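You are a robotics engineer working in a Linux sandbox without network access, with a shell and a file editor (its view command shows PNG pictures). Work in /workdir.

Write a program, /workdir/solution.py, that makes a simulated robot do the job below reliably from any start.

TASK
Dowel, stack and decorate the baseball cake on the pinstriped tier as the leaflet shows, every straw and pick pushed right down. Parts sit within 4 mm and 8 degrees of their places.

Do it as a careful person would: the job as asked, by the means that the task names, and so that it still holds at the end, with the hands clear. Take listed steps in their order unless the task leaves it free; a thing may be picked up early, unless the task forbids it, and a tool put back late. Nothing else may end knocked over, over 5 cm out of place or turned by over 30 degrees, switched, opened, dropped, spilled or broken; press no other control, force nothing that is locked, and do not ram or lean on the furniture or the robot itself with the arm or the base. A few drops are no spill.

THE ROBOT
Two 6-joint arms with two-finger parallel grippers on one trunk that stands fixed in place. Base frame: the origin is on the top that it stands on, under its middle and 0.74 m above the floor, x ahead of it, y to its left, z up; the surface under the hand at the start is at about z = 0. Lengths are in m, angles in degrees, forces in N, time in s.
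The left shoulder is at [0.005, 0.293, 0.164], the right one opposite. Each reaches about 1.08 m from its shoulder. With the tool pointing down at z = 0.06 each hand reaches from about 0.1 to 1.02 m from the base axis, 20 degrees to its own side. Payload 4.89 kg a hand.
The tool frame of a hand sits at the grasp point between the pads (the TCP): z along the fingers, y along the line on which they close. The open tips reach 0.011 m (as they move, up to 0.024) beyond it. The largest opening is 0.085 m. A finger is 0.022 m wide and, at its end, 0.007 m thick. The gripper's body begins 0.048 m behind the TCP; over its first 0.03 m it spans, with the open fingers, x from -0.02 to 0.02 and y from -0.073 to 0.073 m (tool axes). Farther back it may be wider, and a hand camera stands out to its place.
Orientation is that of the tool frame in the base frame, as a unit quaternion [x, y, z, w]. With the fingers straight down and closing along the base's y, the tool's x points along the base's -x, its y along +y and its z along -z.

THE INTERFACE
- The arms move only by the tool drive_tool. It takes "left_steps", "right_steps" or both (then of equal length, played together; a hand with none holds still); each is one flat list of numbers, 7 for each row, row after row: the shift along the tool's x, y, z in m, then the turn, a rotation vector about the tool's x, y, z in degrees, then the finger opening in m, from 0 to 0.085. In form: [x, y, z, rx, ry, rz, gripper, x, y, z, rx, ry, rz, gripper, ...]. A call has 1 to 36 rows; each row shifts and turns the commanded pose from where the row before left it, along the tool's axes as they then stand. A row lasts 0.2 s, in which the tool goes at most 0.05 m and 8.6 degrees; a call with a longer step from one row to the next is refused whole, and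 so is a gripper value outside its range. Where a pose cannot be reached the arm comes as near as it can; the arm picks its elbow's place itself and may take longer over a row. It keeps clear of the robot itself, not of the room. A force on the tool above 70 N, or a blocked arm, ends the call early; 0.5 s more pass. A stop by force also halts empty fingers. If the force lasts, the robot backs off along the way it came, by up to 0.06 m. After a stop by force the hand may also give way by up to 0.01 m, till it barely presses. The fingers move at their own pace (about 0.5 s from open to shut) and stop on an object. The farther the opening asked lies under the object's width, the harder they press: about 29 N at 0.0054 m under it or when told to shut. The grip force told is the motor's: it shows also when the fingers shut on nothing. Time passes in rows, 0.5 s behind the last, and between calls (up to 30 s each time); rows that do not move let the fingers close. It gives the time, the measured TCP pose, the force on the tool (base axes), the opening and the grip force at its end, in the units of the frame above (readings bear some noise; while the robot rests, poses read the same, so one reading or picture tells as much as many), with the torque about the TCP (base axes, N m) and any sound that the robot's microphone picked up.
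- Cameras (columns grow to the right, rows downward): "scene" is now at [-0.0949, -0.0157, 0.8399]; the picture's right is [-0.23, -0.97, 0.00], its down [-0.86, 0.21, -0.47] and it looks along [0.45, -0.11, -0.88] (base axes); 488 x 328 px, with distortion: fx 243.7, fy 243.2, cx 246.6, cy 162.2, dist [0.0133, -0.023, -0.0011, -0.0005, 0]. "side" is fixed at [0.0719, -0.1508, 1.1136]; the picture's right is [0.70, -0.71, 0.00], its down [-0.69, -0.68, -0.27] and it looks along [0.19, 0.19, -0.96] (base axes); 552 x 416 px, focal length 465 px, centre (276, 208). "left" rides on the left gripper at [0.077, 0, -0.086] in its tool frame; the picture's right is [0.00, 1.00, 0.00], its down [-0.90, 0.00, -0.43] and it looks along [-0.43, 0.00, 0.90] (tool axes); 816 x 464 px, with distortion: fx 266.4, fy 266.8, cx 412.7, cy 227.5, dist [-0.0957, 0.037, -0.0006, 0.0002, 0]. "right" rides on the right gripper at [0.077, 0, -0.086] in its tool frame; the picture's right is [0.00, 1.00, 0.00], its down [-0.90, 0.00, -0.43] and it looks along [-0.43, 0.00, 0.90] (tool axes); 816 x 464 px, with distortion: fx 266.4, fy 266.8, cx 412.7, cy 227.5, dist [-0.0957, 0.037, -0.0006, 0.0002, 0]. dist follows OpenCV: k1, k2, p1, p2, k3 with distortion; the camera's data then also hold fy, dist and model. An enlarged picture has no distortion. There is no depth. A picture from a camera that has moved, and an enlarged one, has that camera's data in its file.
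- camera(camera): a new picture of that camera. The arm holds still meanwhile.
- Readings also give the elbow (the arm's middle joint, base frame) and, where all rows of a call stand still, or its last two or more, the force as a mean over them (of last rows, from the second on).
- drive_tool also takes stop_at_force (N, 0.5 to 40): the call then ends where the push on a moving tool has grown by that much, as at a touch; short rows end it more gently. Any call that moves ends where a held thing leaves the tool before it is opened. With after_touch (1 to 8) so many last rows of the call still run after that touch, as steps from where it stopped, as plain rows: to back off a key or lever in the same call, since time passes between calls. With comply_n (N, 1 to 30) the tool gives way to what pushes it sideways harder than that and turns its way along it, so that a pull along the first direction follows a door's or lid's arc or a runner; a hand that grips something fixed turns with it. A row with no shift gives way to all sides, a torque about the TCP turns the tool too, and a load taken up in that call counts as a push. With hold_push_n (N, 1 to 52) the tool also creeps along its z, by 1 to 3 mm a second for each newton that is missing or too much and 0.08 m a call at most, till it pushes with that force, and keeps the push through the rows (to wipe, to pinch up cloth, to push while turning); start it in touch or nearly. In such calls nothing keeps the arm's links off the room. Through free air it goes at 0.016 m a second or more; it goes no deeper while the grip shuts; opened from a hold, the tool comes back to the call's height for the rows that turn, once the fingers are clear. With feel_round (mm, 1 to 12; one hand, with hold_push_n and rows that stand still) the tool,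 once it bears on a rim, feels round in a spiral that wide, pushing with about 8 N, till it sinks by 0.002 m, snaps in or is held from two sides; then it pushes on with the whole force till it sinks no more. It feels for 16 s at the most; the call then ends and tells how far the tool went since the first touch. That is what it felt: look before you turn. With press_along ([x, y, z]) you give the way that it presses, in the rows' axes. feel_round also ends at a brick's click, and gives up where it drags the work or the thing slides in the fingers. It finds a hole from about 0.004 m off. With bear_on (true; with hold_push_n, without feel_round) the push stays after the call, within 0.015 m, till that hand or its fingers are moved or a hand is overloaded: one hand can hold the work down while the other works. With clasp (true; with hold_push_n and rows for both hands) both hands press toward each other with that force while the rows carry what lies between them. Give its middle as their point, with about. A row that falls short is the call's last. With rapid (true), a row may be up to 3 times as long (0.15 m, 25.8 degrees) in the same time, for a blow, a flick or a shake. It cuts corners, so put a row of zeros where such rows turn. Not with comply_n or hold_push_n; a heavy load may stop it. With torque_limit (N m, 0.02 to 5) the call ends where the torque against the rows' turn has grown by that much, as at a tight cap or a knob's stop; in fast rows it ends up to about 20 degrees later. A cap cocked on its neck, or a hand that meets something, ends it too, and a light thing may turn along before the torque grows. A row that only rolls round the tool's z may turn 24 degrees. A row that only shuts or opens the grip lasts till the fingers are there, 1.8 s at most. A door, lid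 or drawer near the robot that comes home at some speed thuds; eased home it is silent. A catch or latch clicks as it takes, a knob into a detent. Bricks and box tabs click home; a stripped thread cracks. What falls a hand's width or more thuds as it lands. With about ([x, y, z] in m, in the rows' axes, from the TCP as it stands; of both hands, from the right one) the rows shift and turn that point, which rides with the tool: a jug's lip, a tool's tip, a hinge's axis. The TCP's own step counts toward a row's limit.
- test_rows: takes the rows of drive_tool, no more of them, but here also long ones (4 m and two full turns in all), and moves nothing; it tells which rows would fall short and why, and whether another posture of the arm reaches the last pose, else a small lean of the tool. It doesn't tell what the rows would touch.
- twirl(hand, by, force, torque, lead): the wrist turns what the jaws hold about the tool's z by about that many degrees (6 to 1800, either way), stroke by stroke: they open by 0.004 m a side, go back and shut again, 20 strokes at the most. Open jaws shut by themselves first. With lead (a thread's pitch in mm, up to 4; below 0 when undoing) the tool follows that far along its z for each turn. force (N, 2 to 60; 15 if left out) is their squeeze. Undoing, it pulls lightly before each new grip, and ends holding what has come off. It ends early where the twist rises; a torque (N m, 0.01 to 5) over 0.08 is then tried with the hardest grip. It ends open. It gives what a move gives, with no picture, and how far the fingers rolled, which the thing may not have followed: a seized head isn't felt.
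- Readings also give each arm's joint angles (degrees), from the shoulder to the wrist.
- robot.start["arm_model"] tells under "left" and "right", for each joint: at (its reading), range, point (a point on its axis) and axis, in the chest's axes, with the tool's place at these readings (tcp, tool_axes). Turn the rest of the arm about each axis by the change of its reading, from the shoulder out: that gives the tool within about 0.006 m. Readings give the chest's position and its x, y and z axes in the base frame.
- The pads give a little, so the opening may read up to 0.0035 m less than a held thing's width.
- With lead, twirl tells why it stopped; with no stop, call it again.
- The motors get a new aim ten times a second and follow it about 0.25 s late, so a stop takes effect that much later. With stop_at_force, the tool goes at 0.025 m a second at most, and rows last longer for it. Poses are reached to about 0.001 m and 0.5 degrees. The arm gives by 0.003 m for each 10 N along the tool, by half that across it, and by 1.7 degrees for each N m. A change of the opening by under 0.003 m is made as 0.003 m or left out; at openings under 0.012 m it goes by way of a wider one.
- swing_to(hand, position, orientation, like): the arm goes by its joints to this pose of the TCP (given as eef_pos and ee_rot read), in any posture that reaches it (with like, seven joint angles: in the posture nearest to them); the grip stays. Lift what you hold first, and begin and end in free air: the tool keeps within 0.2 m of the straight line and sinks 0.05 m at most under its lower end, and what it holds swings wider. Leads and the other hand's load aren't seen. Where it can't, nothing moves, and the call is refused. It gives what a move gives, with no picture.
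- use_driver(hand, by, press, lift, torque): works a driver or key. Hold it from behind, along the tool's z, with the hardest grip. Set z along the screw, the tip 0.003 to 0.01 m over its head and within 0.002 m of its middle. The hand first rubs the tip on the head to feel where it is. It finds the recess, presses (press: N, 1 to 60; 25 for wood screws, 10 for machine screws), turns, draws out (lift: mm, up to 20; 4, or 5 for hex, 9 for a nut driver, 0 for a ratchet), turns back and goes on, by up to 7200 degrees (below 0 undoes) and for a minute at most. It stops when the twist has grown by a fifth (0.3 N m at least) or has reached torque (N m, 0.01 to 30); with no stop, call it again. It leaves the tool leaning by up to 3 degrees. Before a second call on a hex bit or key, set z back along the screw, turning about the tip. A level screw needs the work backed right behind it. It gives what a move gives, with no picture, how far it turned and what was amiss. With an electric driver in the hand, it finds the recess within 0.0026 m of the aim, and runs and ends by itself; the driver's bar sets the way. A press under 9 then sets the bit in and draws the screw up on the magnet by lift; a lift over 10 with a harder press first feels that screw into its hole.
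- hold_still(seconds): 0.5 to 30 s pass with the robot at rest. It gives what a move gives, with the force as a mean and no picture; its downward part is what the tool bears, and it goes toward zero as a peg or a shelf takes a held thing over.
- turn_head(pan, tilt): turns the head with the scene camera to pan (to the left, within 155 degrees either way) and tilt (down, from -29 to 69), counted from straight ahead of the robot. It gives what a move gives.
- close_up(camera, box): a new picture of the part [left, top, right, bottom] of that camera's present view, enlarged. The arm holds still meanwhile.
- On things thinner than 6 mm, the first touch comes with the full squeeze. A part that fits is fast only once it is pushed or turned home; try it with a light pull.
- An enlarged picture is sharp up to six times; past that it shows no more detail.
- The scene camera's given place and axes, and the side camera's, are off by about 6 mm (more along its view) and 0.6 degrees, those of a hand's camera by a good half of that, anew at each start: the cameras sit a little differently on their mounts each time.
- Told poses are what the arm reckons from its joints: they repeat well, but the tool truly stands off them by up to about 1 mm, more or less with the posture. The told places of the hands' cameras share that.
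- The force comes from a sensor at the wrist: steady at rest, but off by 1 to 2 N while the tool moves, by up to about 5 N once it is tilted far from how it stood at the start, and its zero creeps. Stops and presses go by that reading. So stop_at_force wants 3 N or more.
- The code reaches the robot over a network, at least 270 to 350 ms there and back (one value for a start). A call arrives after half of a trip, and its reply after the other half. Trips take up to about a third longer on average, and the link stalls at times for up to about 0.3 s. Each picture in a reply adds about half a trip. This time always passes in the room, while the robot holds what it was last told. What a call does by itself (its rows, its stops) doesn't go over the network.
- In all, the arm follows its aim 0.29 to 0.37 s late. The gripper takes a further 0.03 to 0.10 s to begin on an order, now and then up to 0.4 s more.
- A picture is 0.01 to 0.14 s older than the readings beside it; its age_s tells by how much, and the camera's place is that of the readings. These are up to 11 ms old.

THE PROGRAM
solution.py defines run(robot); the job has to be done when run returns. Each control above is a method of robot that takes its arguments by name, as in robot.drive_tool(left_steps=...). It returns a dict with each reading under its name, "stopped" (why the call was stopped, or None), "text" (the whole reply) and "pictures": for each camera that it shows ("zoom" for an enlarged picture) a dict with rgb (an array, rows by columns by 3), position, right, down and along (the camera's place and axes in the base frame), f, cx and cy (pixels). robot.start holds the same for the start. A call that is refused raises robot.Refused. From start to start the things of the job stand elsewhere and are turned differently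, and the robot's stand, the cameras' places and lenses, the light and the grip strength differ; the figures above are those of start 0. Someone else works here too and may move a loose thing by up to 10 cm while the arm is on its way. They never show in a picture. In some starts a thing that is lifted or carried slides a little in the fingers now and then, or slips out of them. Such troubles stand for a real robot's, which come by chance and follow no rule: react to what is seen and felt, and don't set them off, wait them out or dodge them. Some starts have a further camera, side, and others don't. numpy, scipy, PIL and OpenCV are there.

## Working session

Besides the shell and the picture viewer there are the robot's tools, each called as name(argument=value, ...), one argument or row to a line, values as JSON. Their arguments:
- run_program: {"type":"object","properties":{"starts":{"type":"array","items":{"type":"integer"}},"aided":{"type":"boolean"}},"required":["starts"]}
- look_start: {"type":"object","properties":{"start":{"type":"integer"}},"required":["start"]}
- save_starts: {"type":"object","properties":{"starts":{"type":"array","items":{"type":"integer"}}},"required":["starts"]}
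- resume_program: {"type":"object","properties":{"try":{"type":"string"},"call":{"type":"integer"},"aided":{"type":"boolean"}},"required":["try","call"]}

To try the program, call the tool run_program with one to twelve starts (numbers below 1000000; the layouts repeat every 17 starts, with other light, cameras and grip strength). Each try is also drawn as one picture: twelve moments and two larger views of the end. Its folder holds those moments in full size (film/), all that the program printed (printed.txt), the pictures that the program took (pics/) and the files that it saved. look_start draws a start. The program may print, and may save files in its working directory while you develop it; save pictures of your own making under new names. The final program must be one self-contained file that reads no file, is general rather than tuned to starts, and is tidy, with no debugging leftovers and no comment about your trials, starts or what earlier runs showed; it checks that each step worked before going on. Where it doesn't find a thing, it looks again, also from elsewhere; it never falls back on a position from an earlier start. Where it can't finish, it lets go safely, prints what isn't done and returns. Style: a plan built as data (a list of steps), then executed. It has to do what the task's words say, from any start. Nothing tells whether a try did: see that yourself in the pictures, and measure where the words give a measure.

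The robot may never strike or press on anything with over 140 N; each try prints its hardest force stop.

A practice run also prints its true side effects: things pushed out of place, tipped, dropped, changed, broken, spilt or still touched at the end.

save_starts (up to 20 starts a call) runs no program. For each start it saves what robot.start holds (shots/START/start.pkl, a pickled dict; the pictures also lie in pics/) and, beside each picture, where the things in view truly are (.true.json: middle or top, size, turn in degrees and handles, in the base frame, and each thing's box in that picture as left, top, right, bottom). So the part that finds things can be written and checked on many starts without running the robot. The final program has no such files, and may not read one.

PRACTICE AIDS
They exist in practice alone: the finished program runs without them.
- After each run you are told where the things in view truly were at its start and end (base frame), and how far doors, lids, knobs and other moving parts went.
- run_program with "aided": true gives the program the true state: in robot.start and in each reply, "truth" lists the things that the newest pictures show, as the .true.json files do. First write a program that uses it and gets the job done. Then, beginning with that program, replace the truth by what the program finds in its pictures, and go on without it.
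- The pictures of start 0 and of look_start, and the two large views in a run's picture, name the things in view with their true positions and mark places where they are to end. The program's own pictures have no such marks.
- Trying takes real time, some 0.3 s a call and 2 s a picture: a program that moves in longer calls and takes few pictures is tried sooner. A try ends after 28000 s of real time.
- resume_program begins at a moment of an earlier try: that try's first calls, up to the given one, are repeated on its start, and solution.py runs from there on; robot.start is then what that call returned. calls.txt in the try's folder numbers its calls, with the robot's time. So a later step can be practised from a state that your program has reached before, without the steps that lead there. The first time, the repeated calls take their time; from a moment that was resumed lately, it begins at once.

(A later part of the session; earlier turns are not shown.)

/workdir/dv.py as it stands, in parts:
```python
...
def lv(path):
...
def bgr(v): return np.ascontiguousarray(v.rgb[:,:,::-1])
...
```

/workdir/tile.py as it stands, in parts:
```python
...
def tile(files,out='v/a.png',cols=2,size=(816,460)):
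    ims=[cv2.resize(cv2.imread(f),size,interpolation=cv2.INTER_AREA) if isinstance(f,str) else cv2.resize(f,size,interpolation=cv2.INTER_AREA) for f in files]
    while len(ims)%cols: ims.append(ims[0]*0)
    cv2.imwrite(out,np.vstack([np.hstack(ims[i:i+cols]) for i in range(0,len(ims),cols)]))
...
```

```bash
cd /workdir; cat src/p6_survey.py src/p7_sticks.py src/dev.py dv.py
```

```text
# ---------------------------------------------------------------- the survey

LOOK = {'base': (0.27, 0.125), 'grass': (0.22, 0.075), 'ball': (0.2, 0.06), 'rack': (0.3, 0.125)}
HINT = {'base': 0.7, 'grass': 0.3, 'ball': 0.41, 'rack': 0.5}


def glance(rig):
    """Wide pictures of the bench, for which the hands only rise and tilt."""
    views = [View(rig.lenses[hand.name], hand) for hand in rig.hands]
    moves = {}
    for hand in rig.hands:
        wrist = at_height(hand.position - Arm.TOOL * hand.axes[:, 2], 0.62)
        axes = fingers_down(180, np.clip(100 * (wrist[0] - 0.34), -20, 32))
        joints = hand.arm.solve(wrist + Arm.TOOL * axes[:, 2], axes)[0]
        if np.isfinite(joints).all():
            rows = hand.along([hand.joints, joints])
            moves[hand] = rows + rows[-1:] * 2
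    if moves:
        rig.drive(moves)
    for hand in rig.hands:
        view = picture(hand)
        keepv(view, 'glance_' + hand.name)  # dev
        view.grey = hand.grey = view.measure_grey()
        views[rig.hands.index(hand)].grey = hand.grey
        views.append(view)
    return views


def candidates(rig, views, kind):
    """Likely places of a kind of thing in wide pictures, where nothing else is known to stand."""
    found = [match for view in views for match in
             search(view, kind, np.array([0.38, view.origin[1], 0]), (0.3, 0.46), count=3)]
    taken = [thing for thing in rig.things if thing.kind in TOPS]
    kept = []
    for score, thing in sorted(found, key=lambda match: -match[0]):
        if score > HINT[kind] and all(apart(thing.foot, other.foot) > 0.08 + 0.06 * (other.kind == 'base')
                                      for other in taken + kept):
            kept.append(thing)
    return kept


def add_findings(rig, views):
    """Adds what the pictures show of the things that are not known yet."""
    for kind in ('base', 'grass'):
        if not rig.all(kind):
            rig.things += candidates(rig, views, kind)[:1]
    wanted = [kinds for kinds in RACKS if not rig.all(kinds[0])]
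    for rack in candidates(rig, views, 'rack') if wanted else []:
        for kinds in wanted:
            fit, sticks = max((read_rack([view], rack, kinds) for view in views), key=lambda read: read[0])
            if fit > 0.7 and not rig.all(kinds[0]):
                rig.things += [rack, *sticks]
    if not rig.all('ball'):
        rig.things += candidates(rig, views, 'ball')[:1]
    bound_room(rig)


def bound_room(rig):
    """Counts the bench beyond the things of the job as taken."""
    room, points = rig.room, []
    for thing in rig.things:
        points += [(x + r, y + r) for x, y, r, *_ in thing.posts() if thing.kind != 'ball']
    if points:
        far, left = np.max(points, axis=0)
        room.leaflet_foot, room.neighbour = far + 0.002, left + 0.025
        room.leaflet_end = min(thing.foot[1] for thing in rig.things if thing.kind in TOPS) + 0.08


def missing(rig):
    return [kind for kind in (*TOPS, RACKS[0][0], RACKS[1][0]) if not rig.all(kind)]


def other_viewpoints(rig, around):
    """Wide pictures from one place after another, the nearest first."""
    spots = [np.array([x, y, 0.05]) for x in (0.28, 0.48) for y in np.arange(-0.75, 0.4, 0.22)
             if rig.room.right_wall + 0.1 < y]
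    for spot in sorted(spots, key=lambda spot: apart(spot, around)):
        try:
            hand = go_and_look(rig.hands, spot, 0.42, ignore=rig.things)
        except Trouble:
            continue
        yield picture(hand)


def find_wall(rig, views):
    start = min([rig.right.position[1]] + [thing.foot[1] for thing in rig.things]) - 0.03
    gap = first_line(views, edge(np.array([0.2, start, 0]), np.array([0.45, start, 0]), 40),
                     np.array([0.0, -1.0, 0.0]), 0.45)
    rig.room.right_wall = start - (0.06 if gap is None else gap - 0.015)


def find_leaflet(rig):
    """Moves the limits of the free bench out to the leaflet's foot and its right end."""
    room, base = rig.room, rig.the('base')
    hand = go_and_look(rig.hands, np.array([room.leaflet_foot + 0.03, base.foot[1], 0.03]), 0.4,
                       yaws=np.arange(150.0, 211, 10), ignore=rig.things)
    view = picture(hand)
    keepv(view, 'leaflet')  # dev
    start = np.array([room.leaflet_foot - 0.01, base.foot[1], 0])
    gap = first_line([view], edge(start, start + [0, 0.25, 0], 40), np.array([1.0, 0.0, 0.0]), 0.2)
    if gap is not None:
        room.leaflet_foot = start[0] + gap - 0.003
        start = np.array([start[0] + gap, base.foot[1] - 0.13, 0])
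        gap = first_line([view], edge(start, start + [0.035, 0, 0.07], 30), np.array([0.0, 1.0, 0.0]), 0.13)
        room.leaflet_end = start[1] + (gap or 0) - 0.01


def calibrate(hand):
    """Finds how the hand's camera sits, from the base tier's holes as seen from three sides."""
    base, views = hand.rig.the('base'), []
    for yaw, distance, tilts in ((180, 0.33, (0, 10, 20, -10)), (60, 0.22, (20, 10, 30, 0)),
                                 (300, 0.22, (10, 20, 0, 30))):
        go_and_look([hand], base.top, distance, yaw + np.arange(-40.0, 41, 10), tilts)
        views.append(close_up(hand, base.top, 0.115))
        keepv(views[-1], 'cal_' + hand.name)  # dev
    mount = fit_mount(views, base)
    if mount is None:
        examine([hand], base)
        raise Trouble(f'the {hand.name} camera could not be checked against the base tier')
    hand.mount = mount
    note('mount', hand.name, (mount[:3] * 1000).round(1), np.degrees(mount[3:]).round(2))  # dev


def measure(rig, view, thing, reach):
    """The thing as a picture places it within `reach` of where it was, or None."""
    stacked = any(rider.kind in TOPS for rider in rig.riders(thing))
    score, seen = search(view, thing.kind, thing.foot, reach, stacked)[0]
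    note('measure', thing.kind, round(score, 2), ((seen.foot - thing.foot)[:2] * 1000).round())  # dev
    if score < SURE[thing.kind]:
        return None
    seen.yaw = thing.yaw + wrap(seen.yaw - thing.yaw, YAW_SEARCH[thing.kind][0])
    if thing.kind == 'rack':
        return fit_rack(view, seen)
    seen = fit_tier(view, seen)
    if seen and thing.kind == 'ball':
        seen.yaw = fit_ball_yaw(view, seen)
    return seen


def relocate(rig, thing, hand):
    """Looks for a thing that is not where it was: from here, then from elsewhere."""
    views = itertools.chain([picture(hand)], other_viewpoints(rig, thing.foot))
    stacked = any(rider.kind in TOPS for rider in rig.riders(thing))
    others = [other for other in rig.things if other is not thing and other.on is None]
    for view in itertools.islice(views, 6):
        keepv(view, 'relocate')  # dev
        for score, seen in search(view, thing.kind, thing.foot, 0.2, stacked, count=2):
            if score > HINT[thing.kind] and all(apart(seen.foot, other.foot) > 0.08 for other in others):
                seen.yaw = thing.yaw + wrap(seen.yaw - thing.yaw, YAW_SEARCH[thing.kind][0])
                rig.shift(thing, seen)
                return
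    raise Trouble(f'the {thing.kind} cannot be found again')


def examine(hands, thing):
    """Takes a close look at a tier or a rack and notes where it stands; gives the picture."""
    rig, (distance, margin) = hands[0].rig, LOOK[thing.kind]
    for _ in range(3):
        hand = go_and_look(hands, thing.top, distance, ignore=[thing, *rig.riders(thing)])
        view = close_up(hand, thing.top, margin)
        keepv(view, 'examine_' + thing.kind)  # dev
        seen = measure(rig, view, thing, 0.025)
        if seen:
            rig.shift(thing, seen)
            return view
        relocate(rig, thing, hand)
    raise Trouble(f'the {thing.kind} cannot be made out')


def find_things(rig):
    views = glance(rig)
    add_findings(rig, views)
    find_wall(rig, views[1::2])
    if missing(rig):
        for view in other_viewpoints(rig, rig.right.position):
            add_findings(rig, [view])
            if not missing(rig):
                break
    note('found', *['%s %s %d' % (t.kind, t.foot[:2].round(3), t.yaw) for t in rig.things if t.kind in TOPS])  # dev
    if missing(rig):
        raise Trouble('not found: ' + ', '.join(missing(rig)))


def check_cameras(rig):
    for hand in rig.hands:
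        calibrate(hand)


def measure_things(rig):
    for thing in sorted((t for t in rig.things if t.kind in TOPS), key=lambda t: t.foot[1]):
        examine(rig.hands, thing)
    bound_room(rig)
    find_leaflet(rig)
    note('measured', *['%s %s %.1f' % (t.kind, t.foot[:2].round(4), t.yaw) for t in rig.things if t.kind in TOPS], rig.room)  # dev


# ---------------------------------------------------------------- straws, rod and picks

STICK_OPENING = 0.03
HOVER = 0.014


def lower(hand, position, step, force):
    """Goes down till it is there or touches; gives the push that it then rests with."""
    before = hand.force
    hand.line(position, step=step, stop_at_force=force)
    return float((hand.force - before)[2])


def stick_visits(stick, tier, hole):
    """The strokes that take a stick from its rack and set it into a hole."""
    kind = STICKS[stick.kind]
    pick = Visit(stick.foot + kind.grip * UP, max(RACK_TOP - kind.racked + 0.015, 0.045), STICK_OPENING,
                 [stick.top - 0.003 * UP], [stick])
    depth = min(kind.sink, kind.grip - finger_reach(0) - 0.002)
    place = Visit(hole + (kind.grip - depth) * UP, depth + HOVER, kind.width + 0.012,
                  [hole + 0.003 * UP], [stick], tier)
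    return pick, place


def plan_stick(rig, kind, tier, hole, yaw):
    """Chooses a stick of this kind and the stance for it."""
    flat, trouble = STICKS[kind].flat, Trouble(f'no {kind} is left')
    for stick in sorted(rig.all(kind, placed=False), key=lambda stick: apart(stick.foot, Arm.SHOULDER)):
        options = {}
        if flat:
            options = dict(yaws=stick.yaw + np.arange(180, 540, flat),
                           turns=yaw - stick.yaw + np.arange(0, 360, flat))
        try:
            return stick, choose_stance(rig.hands, *stick_visits(stick, tier, hole), **options)
        except Trouble as error:
            trouble = error
    raise trouble


def take_stick(stance, stick, pick):
    """Draws the stick out of its rack."""
    hand, kind = stance.hand, STICKS[stick.kind]
    hand.opening = STICK_OPENING
    hand.travel(pick.postures(hand.arm, stance.pick_axes[None])[0, -1])
    view = close_up(hand, [stick.top, stick.top - 0.03 * UP], 0.035)
    seen, score = fit_stick(view, stick)
    keepv(view, 'pre_' + stick.kind, stick=stick.foot, yaw=stick.yaw, kind=stick.kind)  # dev
    note('pre', stick.kind, hand.name, stance.tilt, round(score, 2), round(likeness([view], seen), 2), ((seen.foot - stick.foot)[:2] * 1000).round(1))  # dev
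    if score < 0.3:
        raise Trouble(f'the {stick.kind} is not where it was')
    stick.foot = seen.foot
    spot = stick.foot + kind.grip * UP
    rows = hand.straight(at_height(spot, hand.position[2] - 0.008), stance.pick_axes)
    push = hand.force
    stopped = hand.follow(rows + hand.straight(spot, step=0.005, start=rows[-1]), stop_at_force=5)
    note('down', stopped, ((hand.position - spot) * 1000).round(1), (hand.force - push).round(1))  # dev
    hand.grip(kind.width - 0.0015)
    note('grip', hand.width, hand.squeeze, (hand.force - push).round(1))  # dev
    hand.load = stick.as_load(hand.position, hand.axes)
    held = hand.axes.T @ (stick.foot - hand.position)
    stopped = hand.line(hand.position + pick.rise * UP, step=0.015)
    note('lift', stopped, hand.width, hand.squeeze, (hand.force - push).round(1))  # dev
    return held


def aim_stick(hand, stick, held, hole):
    """Looks at the held stick's end and the hole; gives both as seen."""
    kind = STICKS[stick.kind]
    tip = hand.position + hand.axes @ held
    view = close_up(hand, [tip + 0.025 * UP, hole], 0.018)
    keepv(view, 'aim_' + stick.kind, tip=tip, hole=hole, kind=stick.kind)  # dev
    seen = fit_tip(view, tip, kind.stem)
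    if seen is not None:
        note('tipoff', (hand.axes.T @ (seen - tip) * 1000).round(1))  # dev
        tip = seen
    seen = fit_hole(view, hole, kind.stem + 0.0003, tip, kind.stem)
    return tip, hole if seen is None else seen


def insert_stick(stance, stick, held, place, hole):
    hand, kind = stance.hand, STICKS[stick.kind]
    hand.travel(place.postures(hand.arm, stance.place_axes[None])[0, -1], [stick])
    tip, hole = aim_stick(hand, stick, held, hole)
    mouth = hand.position + hole - tip
    hand.line(mouth + 0.003 * UP, stance.place_axes, step=0.006)
    note('mouth', ((hand.position - mouth) * 1000).round(1))  # dev
    keepv(close_up(hand, [hole + 0.025 * UP, hole], 0.018), 'mouth_' + stick.kind, tip=tip + hand.position - mouth + hole - tip, hole=hole, kind=stick.kind)  # dev
    push = hand.force
    lower(hand, mouth - 0.003 * UP, 0.0007, 3)
    note('entry', hand.rig.state['stopped'], ((hand.position - mouth) * 1000).round(1), (hand.force - push).round(1))  # dev
    if hand.rig.state['stopped']:
        raise Trouble('missed')
    depth = min(kind.sink + 0.03, kind.grip - finger_reach(0) - 0.002)
    lower(hand, mouth - depth * UP, 0.001 if 'straw' not in stick.kind else 0.004, 4)
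    note('home', hand.rig.state['stopped'], ((hand.position - mouth) * 1000).round(1), (hand.force - push).round(1))  # dev
    hand.grip(kind.width + 0.012)
    hand.load = None
    stick.foot = hole - kind.sink * UP
    hand.line(hand.position + 0.045 * UP)
    keepv(close_up(hand, [stick.top, hole], 0.03), 'after_' + stick.kind, stick=stick.foot, hole=hole, kind=stick.kind)  # dev


def set_stick(rig, kind, tier, hole, yaw=0):
    tier = rig.the(tier)
    hole, yaw = tier.point(hole, TOPS[tier.kind]), tier.yaw + yaw
    stick, stance = plan_stick(rig, kind, tier, hole, yaw)
    pick, place = stick_visits(stick, tier, hole)
    held = take_stick(stance, stick, pick)
    insert_stick(stance, stick, held, place, hole)
    stick.on, stick.yaw = tier, yaw


import pickle, time
np.set_printoptions(precision=4, suppress=True, linewidth=170, legacy='1.25')
DEV = dict(n=0, rig=None, log=None)
def note(*a):
    if DEV['log'] is None: DEV['log'] = open('log.txt', 'w')
    print('%4.0f' % (DEV['rig'].state['time_s'] if DEV['rig'] else 0), *a, file=DEV['log'], flush=True)
def tr(rig, *names):
    t = rig.state.get('truth') or []
    t = t['things'] if isinstance(t, dict) else t
    return [x for x in t if any(n in x['name'] for n in names)]
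def brief(ts): return ' '.join('%s%s y%s t%s z%s' % (t['name'][:4], t['centre'], t['yaw'], t['tilt'], t['foot_top_z']) for t in ts)
def keepv(view, name, **more):
    d = {k: x for k, x in view.__dict__.items() if k not in ('tones', '_logs')}; d['rgb'] = cv2.imencode('.png', view.rgb[:, :, ::-1])[1]
    DEV['n'] += 1
    pickle.dump(dict(view=d, truth=DEV['rig'] and DEV['rig'].state.get('truth'), **more), open('%03d_%s.pkl' % (DEV['n'], name.replace(' ', '_')), 'wb'))
def save_world(rig, name):
    ts = rig.things
    pickle.dump(dict(things=[(t.kind, t.foot, t.yaw, ts.index(t.on) if t.on else None) for t in ts], room=astuple(rig.room), lenses={k: {a: b for a, b in p.items()} for k, p in rig.lenses.items() if k in ('left', 'right')},
                     hands=[(h.mount, h.grey, h.opening) for h in rig.hands], calls=DEV.get('calls')), open(name + '.world', 'wb'))
def load_world(rig, w):
    rig.things = [Thing(k, np.array(f), y) for k, f, y, _ in w['things']]
    for t, x in zip(rig.things, w['things']): t.on = None if x[3] is None else rig.things[x[3]]
    rig.room = Room(*w['room']); rig.lenses = w['lenses']
    for h, x in zip(rig.hands, w['hands']): h.mount, h.grey, h.opening = x
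import os,pickle,cv2,numpy as np,glob
G={}
def load_src():
    src=''.join(open(f).read() for f in sorted(glob.glob('/workdir/src/p[0-9]*.py')))
    import types,sys
    m=types.ModuleType('sol'); sys.modules['sol']=m; open('/tmp/sol_all.py','w').write(src); exec(compile(src,'/tmp/sol_all.py','exec'),m.__dict__); return m
S=load_src(); S.note=S.keepv=lambda *a,**k:None
np.set_printoptions(precision=4,suppress=True,linewidth=170)
def lv(path):
    d=pickle.load(open(path,'rb')); v=S.View.__new__(S.View); v.__dict__.update(d['view']); v.rgb=np.ascontiguousarray(cv2.imdecode(v.rgb,1)[:,:,::-1]); v.extra={k:x for k,x in d.items() if k!='view'}
    if getattr(v,'grey',None) is None:
        v.grey=v.measure_grey()
        if 'first_' not in path:
            h='left' if 'left.pkl' in path else 'right' if 'right.pkl' in path else None
            h=h or ('left' if 'straw' in path or 'rod' in path else 'right')
            f=lv(os.path.dirname(path)+'/first_%s.pkl'%h); v.grey=f.grey
    return v
def bgr(v): return np.ascontiguousarray(v.rgb[:,:,::-1])
from tile import tile
import sim,os
def tw(s):
    w=sim.world(s%17,S.__dict__); return w
def of(w,k): return [t for t in w if t.kind==k]
FIRST=[d for d in sorted(glob.glob('runs/018_start*')+glob.glob('runs/020_start*'))]
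D20=sorted(glob.glob('runs/020_start*'))
def sn(d): return int(d.split('start')[-1])
def mount_of(d):
    f=d+'/mount.pkl'
    if not os.path.exists(f):
        fs=sorted(glob.glob(d+'/cal*.pkl')); h=fs[0].split('_')[-1][:-4]
        pickle.dump((h,S.fit_mount([lv(x) for x in fs+[d+'/first_%s.pkl'%h]],of(tw(sn(d)),'base')[0])),open(f,'wb'))
    return pickle.load(open(f,'rb'))
```

```bash
cd /workdir; ls runs | tail -8; for s in 34 39; do echo "=== $s"; cat runs/021_start$s/log.txt | cut -c1-220; done
```

```text
020_start27
020_start28
020_start31
020_start32
020_start33
021_start34
021_start35
021_start39
=== 34
   0 == find_things
   2 line [ 0. -1.  0.] [(0.15, 0.18), (0.158, 0.29)]
   2 found base [ 0.362 -0.079] 182 grass [0.4   0.166] 56 rack [ 0.214 -0.331] 118 rack [0.178 0.17 ] 94 ball [ 0.428 -0.38 ] 30
   2 == check_cameras
  33 mount left [ 2.4  1.6 -8.3] [0.11 0.17 0.01]
  54 mount right [ 2.6 -2.2 -4.8] [0.31 0.04 0.05]
  54 == measure_things
  59 measure ball 0.94 [-2. -4.]
  62 measure rack 0.99 [-2. -4.]
  68 measure base 0.99 [-2. -2.]
  75 measure grass 0.98 [-4.  4.]
  79 measure rack 0.89 [-2.  4.]
  84 line [1. 0. 0.] [(0.05, 0.45), (0.056, 0.25)]
  84 line [0. 1. 0.] [(0.082, 0.16)]
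  84 measured base [ 0.3596 -0.0807] -178.4 grass [0.3976 0.1705] 59.9 rack [ 0.2122 -0.3341] 117.5 rack [0.1752 0.1743] 93.5 ball [ 0.4269 -0.3844] 213.0 Room(right_wall=-0.5673212298513415, back_wall=0.7, leaflet_foot=
  84 == set_stick long straw
  91 pre long straw left 0 1.15 1.0 [0.7 0.7]
  96 down None [-0.2 -0.1  0.6] [0.  0.4 0.3]
 102 grip 0.012 1.9 [-0.1  0.3  0.4]
 105 lift None 0.012 2.4 [-0.5  0.2 -0.5]
 108 tip 0.68 [(-0.1, 1.26)] -0.1
 108 tipoff [ 0.1 -0.  -0. ]
 108 hole 1.09 [-0.8  0.3] 0.37
 111 mouth [ 0.7 -0.6  3.5]
 115 entry None [-0.4  0.3 -3.4] [-0.4  0.   0.1]
 121 home None [ -0.5   0.8 -72. ] [-0.2 -0.5  0.7]
 124 == set_stick long straw
 129 pre long straw left 0 1.16 1.0 [0.5 0.6]
 133 down None [-0.6  0.4 -0.2] [-0.7 -0.4  0.2]
 135 grip 0.012 2.6 [-0.5 -0.3  0.5]
 137 lift None 0.012 1.8 [-0.9 -0.1 -0.3]
 141 tip 0.67 [(-0.5, 1.24)] -0.1
 141 tipoff [ 0.5 -0.1  0. ]
 141 hole 1.08 [-1.   0.1] 0.35
 144 mouth [-0.6  0.5  3.5]
 148 entry None [-0.1 -0.4 -3.3] [ 0.5  0.4 -0.4]
 154 home None [  0.6  -0.7 -72.3] [-0.1  0.8 -0.4]
 158 == set_stick rod
 162 pre rod left 0 0.6 0.98 [0.2 0.8]
 167 down None [-0.5  0.6  0. ] [-1.  -0.2  0.8]
 173 grip 0.012 2.0 [-1.1  0.1  0.6]
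 176 lift None 0.012 2.7 [-0.9  0.4 -0.4]
 179 tip 0.43 [(0.8, 1.04)] 0.8
 179 tipoff [-0.8  0.8 -0. ]
 179 hole 0.94 [-0.9 -0.5] 0.3
 182 mouth [0.  0.2 3.7]
 187 entry None [ 0.1  0.3 -2.8] [-0.3  0.2 -0.6]
 214 home stopped in row 11 (left hand): the force on the tool changed by as much as was asked; the commanded pose now lies on the row's line, as far along as the tool got [  -0.5    0.4 -119. ] [-1.6  0.1 -0.5]
 218 == set_stick candle
 228 pre candle left 8 0.83 1.0 [-0.3  0.4]
 233 down None [0.  0.  0.4] [-0.7 -0.3  0.2]
 234 grip 0.0127 2.2 [-0.7 -0.3  0.4]
 237 lift None 0.0127 1.7 [-0.3 -0.1 -0.5]
 241 tip 0.25 [(0.5, 0.24), (-4.9, 0.51)] -1.8
 241 tipoff [-0.5 -1.8 -0.1]
 241 hole 1.06 [-1.2 -0.1] 0.28
 244 mouth [0.1 0.4 3.3]
 248 entry None [ 0.2 -0.  -2.7] [-0.3 -0.2  0.9]
 256 home stopped in row 32 (left hand): the force on the tool changed by as much as was asked; the commanded pose now lies on the row's line, as far along as the tool got [ -0.5   0.2 -31.6] [-0.4  0.3  0.6]
 259 == set_stick candle
 266 pre candle left 0 0.89 1.0 [ 0.3 -0.7]
 270 down None [-0.1 -0.4  0.3] [ 0.2 -0.3 -0.3]
 277 grip 0.0127 2.7 [-0.4 -0.1 -0.5]
 279 lift None 0.0127 2.5 [ 0.1  0.2 -0.6]
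 283 tip 0.25 [(0.8, 1.14), (-4.5, 1.27)] 0.5
 283 tipoff [-0.8  0.5 -0. ]
 283 hole 1.08 [-0.2 -0.6] 0.23
 286 mouth [-0.4 -0.   3.2]
 290 entry None [-0.5  0.1 -2.6] [0.6 0.3 0.4]
 295 home stopped in row 23 (left hand): the force on the tool changed by as much as was asked; the commanded pose now lies on the row's line, as far along as the tool got [ -0.5  -0.5 -21.7] [0.6 0.  0.8]
 299 == set_stick red pennant
 310 pre red pennant right 0 0.69 1.0 [-1.7  4. ]
 315 down None [0.2 0.2 0.1] [-0.4  0.   0.4]
 316 grip 0.0043 18.7 [-1.   0.   0.1]
 319 lift None 0.0043 19.0 [-0.2  0.2 -0.7]
 324 tip 0.25 [(-2.5, 0.67)] -0.8
 324 tipoff [ 2.5 -0.8  0. ]
 324 hole 1.15 [-0.5  0.2] 0.42
 327 mouth [-0.4 -0.1  3.6]
 331 entry None [-0.8  0.2 -3.4] [-0.3  0.3  0.1]
 337 home stopped in row 23 (right hand): the force on the tool changed by as much as was asked; the commanded pose now lies on the row's line, as far along as the tool got [ -0.6   0.3 -23. ] [-0.2  0.6  1. ]
 340 == set_stick star
 345 pre star right 8 0.86 1.0 [ 0.5 -0.2]
 350 down None [ 0.  -0.1  0.7] [ 0.4  0.  -0.2]
 351 grip 0.0077 3.5 [ 0.2  0.3 -0.4]
 354 lift None 0.0077 3.5 [ 0.3  0.1 -0.9]
 357 tip 0.33 [(0.8, 0.3)] -1.6
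 357 tipoff [-0.9 -1.5 -0.1]
 357 hole 1.14 [0. 0.] 0.17
 360 mouth [-0.3 -0.4  3.3]
 364 entry None [-0.4 -0.7 -2.2] [ 0.1 -1.  -0.1]
 370 home stopped in row 24 (right hand): the force on the tool changed by as much as was asked; the commanded pose now lies on the row's line, as far along as the tool got [ -0.1  -0.4 -22.6] [ 0.1 -0.4 -0.4]
=== 39
   0 == find_things
   2 line [ 0. -1.  0.] [(0.128, 0.21), (0.136, 0.29)]
   2 found base [ 0.3   -0.072] 178 grass [0.4   0.196] 60 rack [ 0.206 -0.364] 114 rack [0.232 0.186] 98 ball [ 0.406 -0.306] 96
   2 == check_cameras
  34 mount left [-0.3  3.4 -0.1] [0.03 0.07 0.03]
  54 mount right [ 1.4  1.2 -2.1] [-0.27  0.59  0.04]
  54 == measure_things
  59 measure rack 0.99 [-4.  4.]
  63 measure ball 0.92 [-4.  6.]
  67 measure base 0.99 [-4.  4.]
  75 measure rack 0.9 [4. 4.]
  78 measure grass 0.99 [2. 6.]
  82 line [1. 0. 0.] [(0.024, 0.43), (0.03, 0.27)]
  82 line [0. 1. 0.] [(0.066, 0.24), (0.12, 0.15)]
  82 measured base [ 0.2969 -0.0675] 178.1 grass [0.4011 0.2019] 60.3 rack [ 0.2022 -0.3606] 115.0 rack [0.235  0.1908] 97.0 ball [ 0.4028 -0.2998] 96.5 Room(right_wall=-0.5792895793680829, back_wall=0.7, leaflet_foot=0.
  82 == set_stick long straw
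  85 pre long straw left 0 1.12 1.0 [-0.1 -0.7]
  90 down None [ 0.2 -0.2 -0.5] [-0.1 -0.5  0.2]
  92 grip 0.0122 37.7 [-0.6 -0.1  0.4]
  95 lift None 0.0122 37.5 [-0.1 -0.7 -0.1]
  99 tip 0.73 [(-0.8, 1.27)] 1.3
  99 tipoff [0.7 1.4 0. ]
  99 hole 1.04 [2.9 0. ] 0.4
 102 mouth [ 0.3 -0.7  3.6]
 106 entry None [-0.2 -0.3 -3.7] [ 2.5 -0.2  0.6]
 112 home None [  0.    0.  -71.9] [ 0.3 -0.2 -0.1]
 116 == set_stick long straw
 119 pre long straw left 0 1.1 1.0 [ 0.8 -1. ]
 124 down None [ 0.2 -0.   0.2] [-1.  -0.2 -0.2]
 127 grip 0.0122 3.5 [-0.8  0.1 -0.1]
 128 lift stopped in row 5 (left hand): the held thing left the tool; the commanded pose is now the measured one 0.0109 0.2 [-0.6 -0.1  0. ]
 132 tip 0.01 [] 1.9
 132 hole 1.12 [ 2.8 -0.2] 0.4
 135 mouth [-0.1  0.   3.1]
 139 entry None [ 0.2 -0.1 -3. ] [0.  0.1 0.2]
 144 home None [ -0.4  -0.1 -73.7] [ 0.1 -0.3 -0.4]
 148 == set_stick rod
 153 pre rod left 0 0.37 1.0 [ 1.1 -0.3]
 158 down None [-0.   0.1  0.8] [0.1 0.2 0.1]
 160 grip 0.0122 15.2 [-0.1 -0.3  0.1]
 161 lift stopped in row 3 (left hand): the held thing left the tool; the commanded pose is now the measured one 0.0122 17.6 [ 0.  -0.3 -0.6]
```

```bash
cd /workdir; ls runs/021_start39; cat runs/021_start39/printed.txt; tail -25 runs/021_start39/calls.txt | cut -c1-260; echo; grep -E "grip|lift|tip|hole|entry|home|==" runs/021_start35/log.txt | cut -c1-150 | sed 's/stopped in row.*got/STOP/'
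```

```text
001_glance_left.pkl
002_glance_right.pkl
003_cal_left.pkl
004_cal_left.pkl
005_cal_left.pkl
006_cal_right.pkl
007_cal_right.pkl
008_cal_right.pkl
009_examine_rack.pkl
010_examine_ball.pkl
011_examine_base.pkl
012_examine_rack.pkl
013_examine_grass.pkl
014_leaflet.pkl
015_pre_long_straw.pkl
016_aim_long_straw.pkl
017_mouth_long_straw.pkl
018_after_long_straw.pkl
019_pre_long_straw.pkl
020_aim_long_straw.pkl
021_mouth_long_straw.pkl
022_after_long_straw.pkl
023_pre_rod.pkl
calls.txt
film
film.png
log.txt
pics
printed.txt
solution.py
w00.world
w01.world
w02.world
w03.world
w04.world
TROUBLE set_stick ['rod'] stopped in row 2 (left hand): the held thing left the tool; the commanded pose is now the measured one
40 106.2 s drive_tool
41 111.7 s drive_tool
42 113.3 s drive_tool
43 115.5 s drive_tool
44 115.9 s close_up
45 119.4 s drive_tool
46 119.8 s close_up
47 124.2 s drive_tool
48 126.7 s drive_tool
49 128.5 s drive_tool
50 132.0 s drive_tool
51 132.3 s close_up
52 134.8 s drive_tool
53 135.3 s close_up
54 139.1 s drive_tool
55 144.5 s drive_tool
56 146.2 s drive_tool
57 148.4 s drive_tool
58 148.8 s close_up
59 152.7 s drive_tool
60 153.1 s close_up
61 157.7 s drive_tool
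62 159.6 s drive_tool
63 160.9 s drive_tool
64 162.1 s drive_tool

   0 == find_things
   3 == check_cameras
  51 == measure_things
  79 == set_stick long straw
  88 grip 0.0119 27.7 [0.2 0.1 0. ]
  91 lift None 0.0119 27.7 [-0.4 -0.2 -0.8]
  95 tip 0.61 [(-0.1, 1.24)] -0.7
  95 tipoff [ 0.1 -0.7  0. ]
  95 hole 1.12 [-0.6  1.6] 0.37
 102 entry None [-0.3  0.1 -2.2] [-0.8 -0.4  0.1]
 107 home None [  0.4  -0.  -72.4] [-1.6 -0.7  0. ]
 111 == set_stick long straw
 120 grip 0.0119 18.1 [0.3 0.9 0.1]
 123 lift None 0.0119 17.8 [-0.2  0.  -0.9]
 127 tip 0.66 [(-0.4, 1.19)] -0.4
 127 tipoff [ 0.4 -0.4  0. ]
 127 hole 1.1 [-0.9  1.7] 0.37
 134 entry None [ 0.1  0.  -2.7] [ 0.3  0.2 -0.4]
 139 home None [  0.7   0.1 -72.8] [0.4 0.7 0.4]
 143 == set_stick rod
 154 grip 0.0119 17.6 [-0.6 -0.8  0.1]
 156 lift None 0.0119 18.1 [-1.2 -0.2 -0.3]
 160 tip 0.37 [(0.3, 1.04)] -0.1
 160 tipoff [-0.3 -0.   0. ]
 160 hole 0.95 [-0.3  1.4] 0.35
 167 entry None [ 0.3 -0.6 -3.1] [ 1.2  0.6 -0.5]
 189 home stopped in row 25 (left hand): the force on the tool changed by as much as was asked; the commanded pose now lies on the row's line, as far 
 193 == set_stick candle
 209 grip 0.0129 19.1 [-0.7 -0.1  0.6]
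 211 lift None 0.0129 18.8 [-0.5  0.1 -0.1]
 215 tip 0.25 [(0.5, 0.44), (-0.8, 0.25), (-2.9, 0.24)] -0.6
 215 tipoff [-0.5 -0.6 -0. ]
 215 hole 1.09 [-0.8  1.4] 0.2
 222 entry None [-0.  -0.1 -3. ] [ 0.6 -0.4 -0.7]
 228 home stopped in row 23 (left hand): the force on the tool changed by as much as was asked; the commanded pose now lies on the row's line, as far 
 232 == set_stick candle
 250 grip 0.0129 18.9 [-0.3  0.2 -1.1]
 253 lift None 0.0129 18.5 [ 0.  -0.1 -2.1]
 259 tip 0.3 [(-0.7, 0.25)] -2.0
 259 tipoff [ 0.7 -2.   0.1]
 259 hole 1.07 [ 0.1 -0.2] 0.23
 266 entry None [ 0.4  0.1 -2.8] [ 0.5 -0.1  1.2]
 271 home stopped in row 23 (right hand): the force on the tool changed by as much as was asked; the commanded pose now lies on the row's line, as far
 275 == set_stick red pennant
 286 grip 0.0056 5.1 [-1.2 -0.1  0.6]
 289 lift None 0.0056 5.2 [ 0.2 -0.4 -0.3]
 293 tip 0.35 [(-4.6, 0.99)] -1.2
 293 tipoff [ 4.5 -1.4 -0. ]
 293 hole 1.13 [ 0.  -0.1] 0.42
 300 entry None [ 0.5  0.2 -2.9] [-0.3  0.1  0.8]
 306 home stopped in row 24 (right hand): the force on the tool changed by as much as was asked; the commanded pose now lies on the row's line, as far
 310 == set_stick star
 321 grip 0.0076 4.3 [-0.5 -0.1  0.6]
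 324 lift None 0.0076 4.0 [ 0.4 -0.6  0. ]
 328 tip 0.28 [(0.3, 0.55)] -0.7
 328 tipoff [-0.3 -0.7 -0. ]
 328 hole 1.16 [ 0.1 -0.1] 0.13
 335 entry None [-0.6 -0.1 -3.4] [ 0.2  0.6 -0.3]
 340 home stopped in row 23 (right hand): the force on the tool changed by as much as was asked; the commanded pose now lies on the row's line, as far
```

```bash
cd /workdir; cat tile.py; cat > t_v.py <<'E'
from dv import *
import sys
ims=[]
for pat in sys.argv[2:]:
    for f in sorted(glob.glob(pat)):
        v=lv(f); im=bgr(v); cv2.putText(im,f.split('start')[-1][:-4],(5,22),0,0.8,(0,0,255),2); ims.append(im)
c=int(sys.argv[1]); tile(ims,c,(1632//c,928//c))
E
python t_v.py 4 'runs/021_start34/*_aim_*' 'runs/021_start34/*_after_*'
```

```text
import cv2,numpy as np,sys
def tile(files,out='v/a.png',cols=2,size=(816,460)):
    ims=[cv2.resize(cv2.imread(f),size,interpolation=cv2.INTER_AREA) if isinstance(f,str) else cv2.resize(f,size,interpolation=cv2.INTER_AREA) for f in files]
    while len(ims)%cols: ims.append(ims[0]*0)
    cv2.imwrite(out,np.vstack([np.hstack(ims[i:i+cols]) for i in range(0,len(ims),cols)]))
if __name__=='__main__':
    d=sys.argv[1]; tile([f'{d}/{n}.png' for n in sys.argv[2:]])Traceback (most recent call last):
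  File "/workdir/t_v.py", line 7, in <module>
    c=int(sys.argv[1]); tile(ims,c,(1632//c,928//c))
                        ~~~~^^^^^^^^^^^^^^^^^^^^^^^^
  File "/workdir/tile.py", line 4, in tile
    while len(ims)%cols: ims.append(ims[0]*0)
          ~~~~~~~~^~~~~
TypeError: unsupported operand type(s) for %: 'int' and 'tuple'
```

View /workdir/v/a.png

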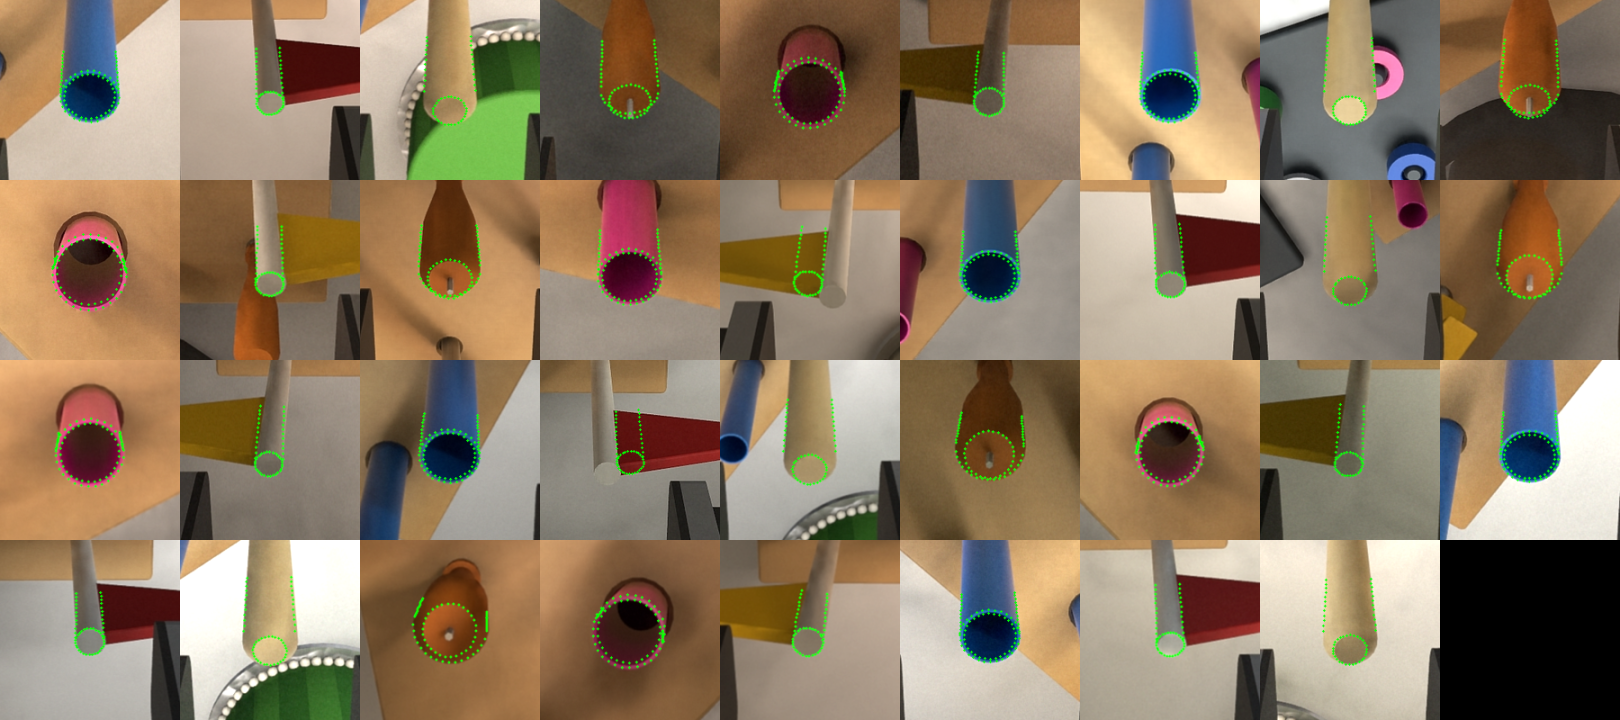

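```bash
cd /workdir; sed -i 's/tile(ims,c,(1632\/\/c,928\/\/c))/tile(ims,cols=c,size=(1632\/\/c,928\/\/c))/' t_v.py; python t_v.py 4 'runs/021_start34/*_aim_*' 'runs/021_start34/*_after_*'
```

```text
(no output)
```

View /workdir/v/a.png

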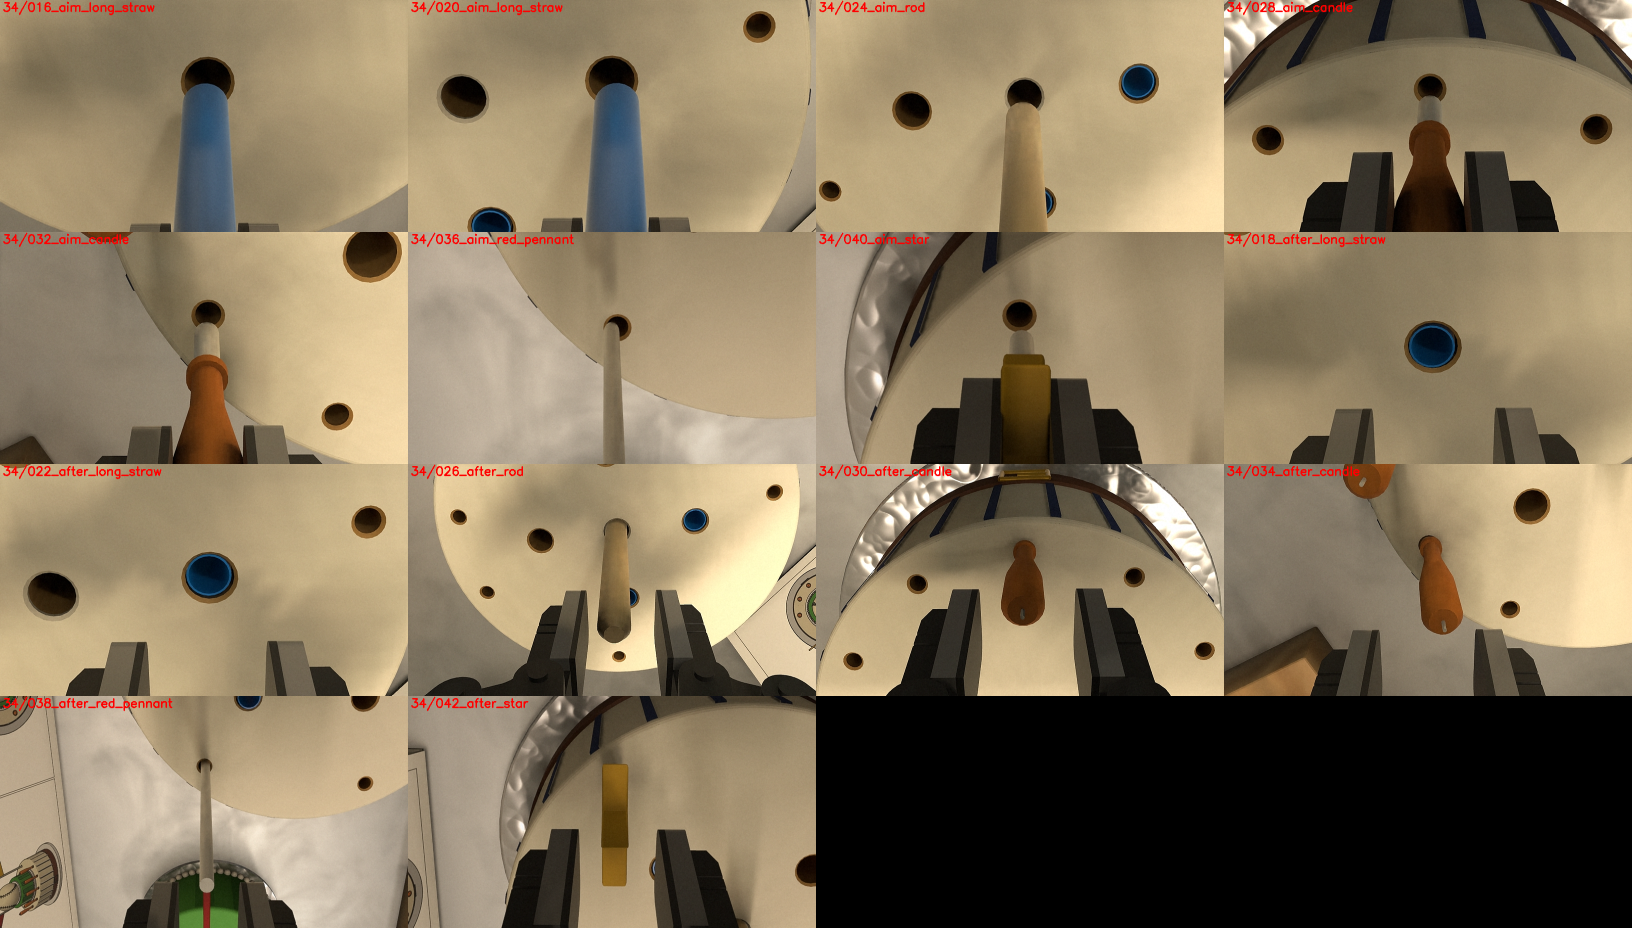

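```bash
cd /workdir; cat e11.py; echo ------; cat e10.py; echo -----; cat sim.py; cat runs/017*/printed.txt | cut -c1-250 | head -60
```

```text
def run(robot):
    rig = Rig(robot); R, L = rig.right, rig.left
    true_world(rig, TRUTHS[0])
    def test(h, qs, tag):
        P, A = h.arm.poses(np.array(qs, float)); p, a = h.position, h.axes; rows = []
        for g, ga in zip(P, A):
            rows += [*(a.T @ (g - p)), *rotation_between(a, ga), h.opening]; p, a = g, ga
        r = robot.test_rows(**{h.name + '_steps': [float(v) for v in rows]})
        print(tag, r['text'][:420].replace('\n', ' '))
    R.travel(np.array([70, -5, 30, 25, 90, 0.])); L.opening = 0.03
    L.travel(np.array([55, 35, 60, 95, 90, 0.]))
    for q2, q3 in ((30, 70), (45, 55), (62, 30)):
        qs = [[q1, q2, q3, q2 + q3, 90, 0] for q1 in range(60, 90, 1)]
        test(L, qs, 'mast q2=%d' % q2)
        print('   mine', np.round(Space(L.arm, Room(), []).gaps(qs, 0.03)[::3, 1] * 1000))
    snap(rig, 'left', 'l0')
    L.travel(L.arm.solve([0.3, -0.1, 0.35], fingers_down(180, 25))[0]); 
    L.line(L.position, fingers_down(180, 70)); snap(rig, 'left', 'mast0')
    L.line(np.array([0.3, 0.1, 0.35]), fingers_down(180, 70)); snap(rig, 'left', 'mast1')
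    L.line(np.array([0.3, -0.1, 0.35]), fingers_down(180, 0))
    R.travel(np.array([40, -5, 30, 25, 90, 0.]))
    for z, yaw in ((0.16, 70), (0.35, 70)):
        P = [np.array([x, -0.31, z]) for x in np.arange(0.25, 0.0, -0.008)]
        qs = L.arm.solve(P, fingers_down(yaw, 0)); qs = qs[np.isfinite(qs).all(1)]
        test(L, qs, 'hand z=%.2f' % z)
        c, r, g = L.arm.body(qs, 0.03); gap = gap_between(c, r, *R.obstacle())
        print('   mine', np.round(gap.min(1)[::2] * 1000), np.round(Space(L.arm, Room(), []).gaps(qs, 0.03)[::2, 1] * 1000))
------
def run(robot):
    rig = Rig(robot); R, L = rig.right, rig.left
    true_world(rig, TRUTHS[4])
    b = rig.the('base'); az = 140; W = 0.03
    axes = fingers_down(az + 180, 6)
    spot = b.foot + 0.145 * toward(az) + 0.03 * UP
    v = Visit(spot + 0.02 * UP, 0.14, W, [])
    q = v.postures(L.arm, axes[None])[0]; print(q)
    R.make_way(q); print(R.joints)
    L.opening = W; print(L.space().gaps(q, W))
    L.travel(q[-1]); L.line(spot + 0.003 * UP); show(L)
    L.line(spot - 0.012 * UP, step=0.001, stop_at_force=4); show(L, 'table')
    L.line(L.position + 0.002 * UP); show(L)
    snap(rig, "left", "push0", [250, 140, 570, 320])
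    for k in range(5):
        L.line(L.position - 0.018 * toward(az), step=0.004); show(L)
        snap(rig, 'left', 'push%d' % (k + 1)); print(brief(tr(rig, 'pinstr')))
    L.line(L.position + 0.01 * toward(az) + 0.01 * UP); L.line(L.position + 0.12 * UP + 0.03 * toward(az))
-----
"""kinematic stand-in for the robot, and a world built from the truth files"""
import pickle,json,glob,numpy as np
from scipy.spatial.transform import Rotation as _R
np.set_printoptions(precision=3,suppress=True,linewidth=170)
class Fake:
    class Refused(Exception): pass
    def __init__(s,start,Arm):
        s.start=start; s.st={k:v for k,v in start.items() if k!='pictures'}; s.arms={h:Arm(h) for h in('left','right')}; s.rows=0; s.calls=0
    def drive_tool(s,**k):
        s.calls+=1; n=0
        for h in('left','right'):
            if h+'_steps' not in k: continue
            r=np.array(k[h+'_steps']).reshape(-1,7); assert len(r)<=36; n=len(r)
            p=np.array(s.st[h+'_eef_pos']); R=_R.from_quat(s.st[h+'_ee_rot']).as_matrix()
            for x in r:
                assert np.linalg.norm(x[:3])<=0.05 and np.linalg.norm(x[3:6])<=8.6,x
                p=p+R@x[:3]; R=R@_R.from_rotvec(x[3:6],degrees=True).as_matrix()
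            a=s.arms[h]; lo,hi=a.LOW,a.HIGH; a.LOW=lo-4; a.HIGH=hi+4; q=a.solve(p,R)[0]; a.LOW,a.HIGH=lo,hi
            if not np.isfinite(q).all(): print('   !! unreachable',h,p); q=np.delete(s.st[h+'_joint angles'],2)
            s.st[h+'_eef_pos']=p; s.st[h+'_ee_rot']=_R.from_matrix(R).as_quat(); s.st[h+'_joint angles']=np.insert(q,2,0); s.st[h+'_grip_width']=r[-1,6]
        s.rows+=n; s.st['stopped']=None
        return dict(s.st)
def truth(s):
    th={}
    for f in glob.glob(f'/workdir/shots/{s}/pics/*.true.json'):
        for t in json.load(open(f))['things']: th[(t['name'],tuple(t['centre']))]=t
    return list(th.values())
def world(s,G):
    Thing,turn,SLOTS,STICKS=G['Thing'],G['turn'],G['SLOTS'],G['STICKS']
    th=truth(s); get=lambda n:[t for t in th if t['name']==n]; out=[]
    for n,k in(('pinstriped tier','base'),('grass tier','grass'),('baseball tier','ball')):
        t=get(n)[0]; out.append(Thing(k,np.array([*t['centre'][:2],0.]),t['yaw']-90))
    P=np.array([t['centre'] for n in('long dowel straw','short dowel straw','centre rod') for t in get(n)]); c=P.mean(0); c[2]=0
    r1=Thing('rack',c,get('centre rod')[0]['yaw'])
    C=get('bat candle'); y=C[0]['yaw']
    if len(C)==5: c=np.mean([t['centre'] for t in C],0)-turn('z',y)@np.mean([SLOTS[i] for i in(0,1,2,3,6)],0)
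    else: c=np.array(C[0]['centre'])-turn('z',y)@SLOTS[6]
    c[2]=0; r2=Thing('rack',c,y)
    for r,ks in((r1,['long straw']+['short straw']*3+['long straw']*3+['rod']),(r2,['candle']*4+['yellow pennant','star','candle','red pennant'])):
        out.append(r)
        for k,sl in zip(ks,SLOTS): out.append(Thing(k,r.point(sl,STICKS[k].racked),r.yaw+(180 if k in('yellow pennant','star') else 0)))
    return out
mast q2=30 left hand would fall short: row 27, 28, 29, 30 (row 27: the arm would meet the other arm; short by 0.005 m and 0.0 degrees; another posture of the arm reaches the last pose)
   mine [70. 66. 64. 64. 66. 69. 74. 80. 87. 96.]
mast q2=45 left hand would fall short: row 14, 15, 16, 17, 18, 19, 20, 21, 22, 23, 24, 25, 26, 27, 28, 29, 30 (row 14: the arm would meet the other arm; short by 0.01 m and 1.0 degrees; no clear posture reaches the last pose from here)
   mine [ 33.  19.   7.  -2.  -9. -13. -12.  -8.  -0.  10.]
mast q2=62 left hand would fall short: row 12, 13, 14, 15, 16, 17, 18, 19, 20, 21, 22, 23, 24, 25, 26, 27, 28, 29, 30 (row 12: the arm would meet the robot's body; short by 0.011 m and 1.0 degrees; no clear posture reaches the last pose from here)
   mine [ 31.  15.  -1. -22. -42. -61. -77. -82. -73. -56.]
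hand z=0.16 left hand would fall short: row 20, 21, 22, 23, 24, 25, 26, 27, 28, 29, 30, 31, 32 (row 20: the arm would meet the other arm; short by 0.008 m and 0.0 degrees; no clear posture reaches the last pose from here)
   mine [125. 112.  99.  85.  70.  54.  38.  23.   7.  -8. -23. -38. -52. -64. -72. -76.] [30. 30. 30. 31. 32. 33. 35. 37. 39. 41. 43. 45. 48. 50. 53. 55.]
hand z=0.35 left hand would fall short: row 24, 25, 26, 27, 28, 29, 30, 31, 32 (row 24: the arm would meet the other arm; short by 0.008 m and 0.0 degrees; no clear posture reaches the last pose from here)
   mine [ 48.  45.  44.  45.  45.  44.  44.  37.  22.   7.  -7. -21. -35. -46. -55. -62.] [30. 31. 33. 35. 37. 39. 42. 44. 47. 49. 52. 55. 57. 60. 62. 64.]
```

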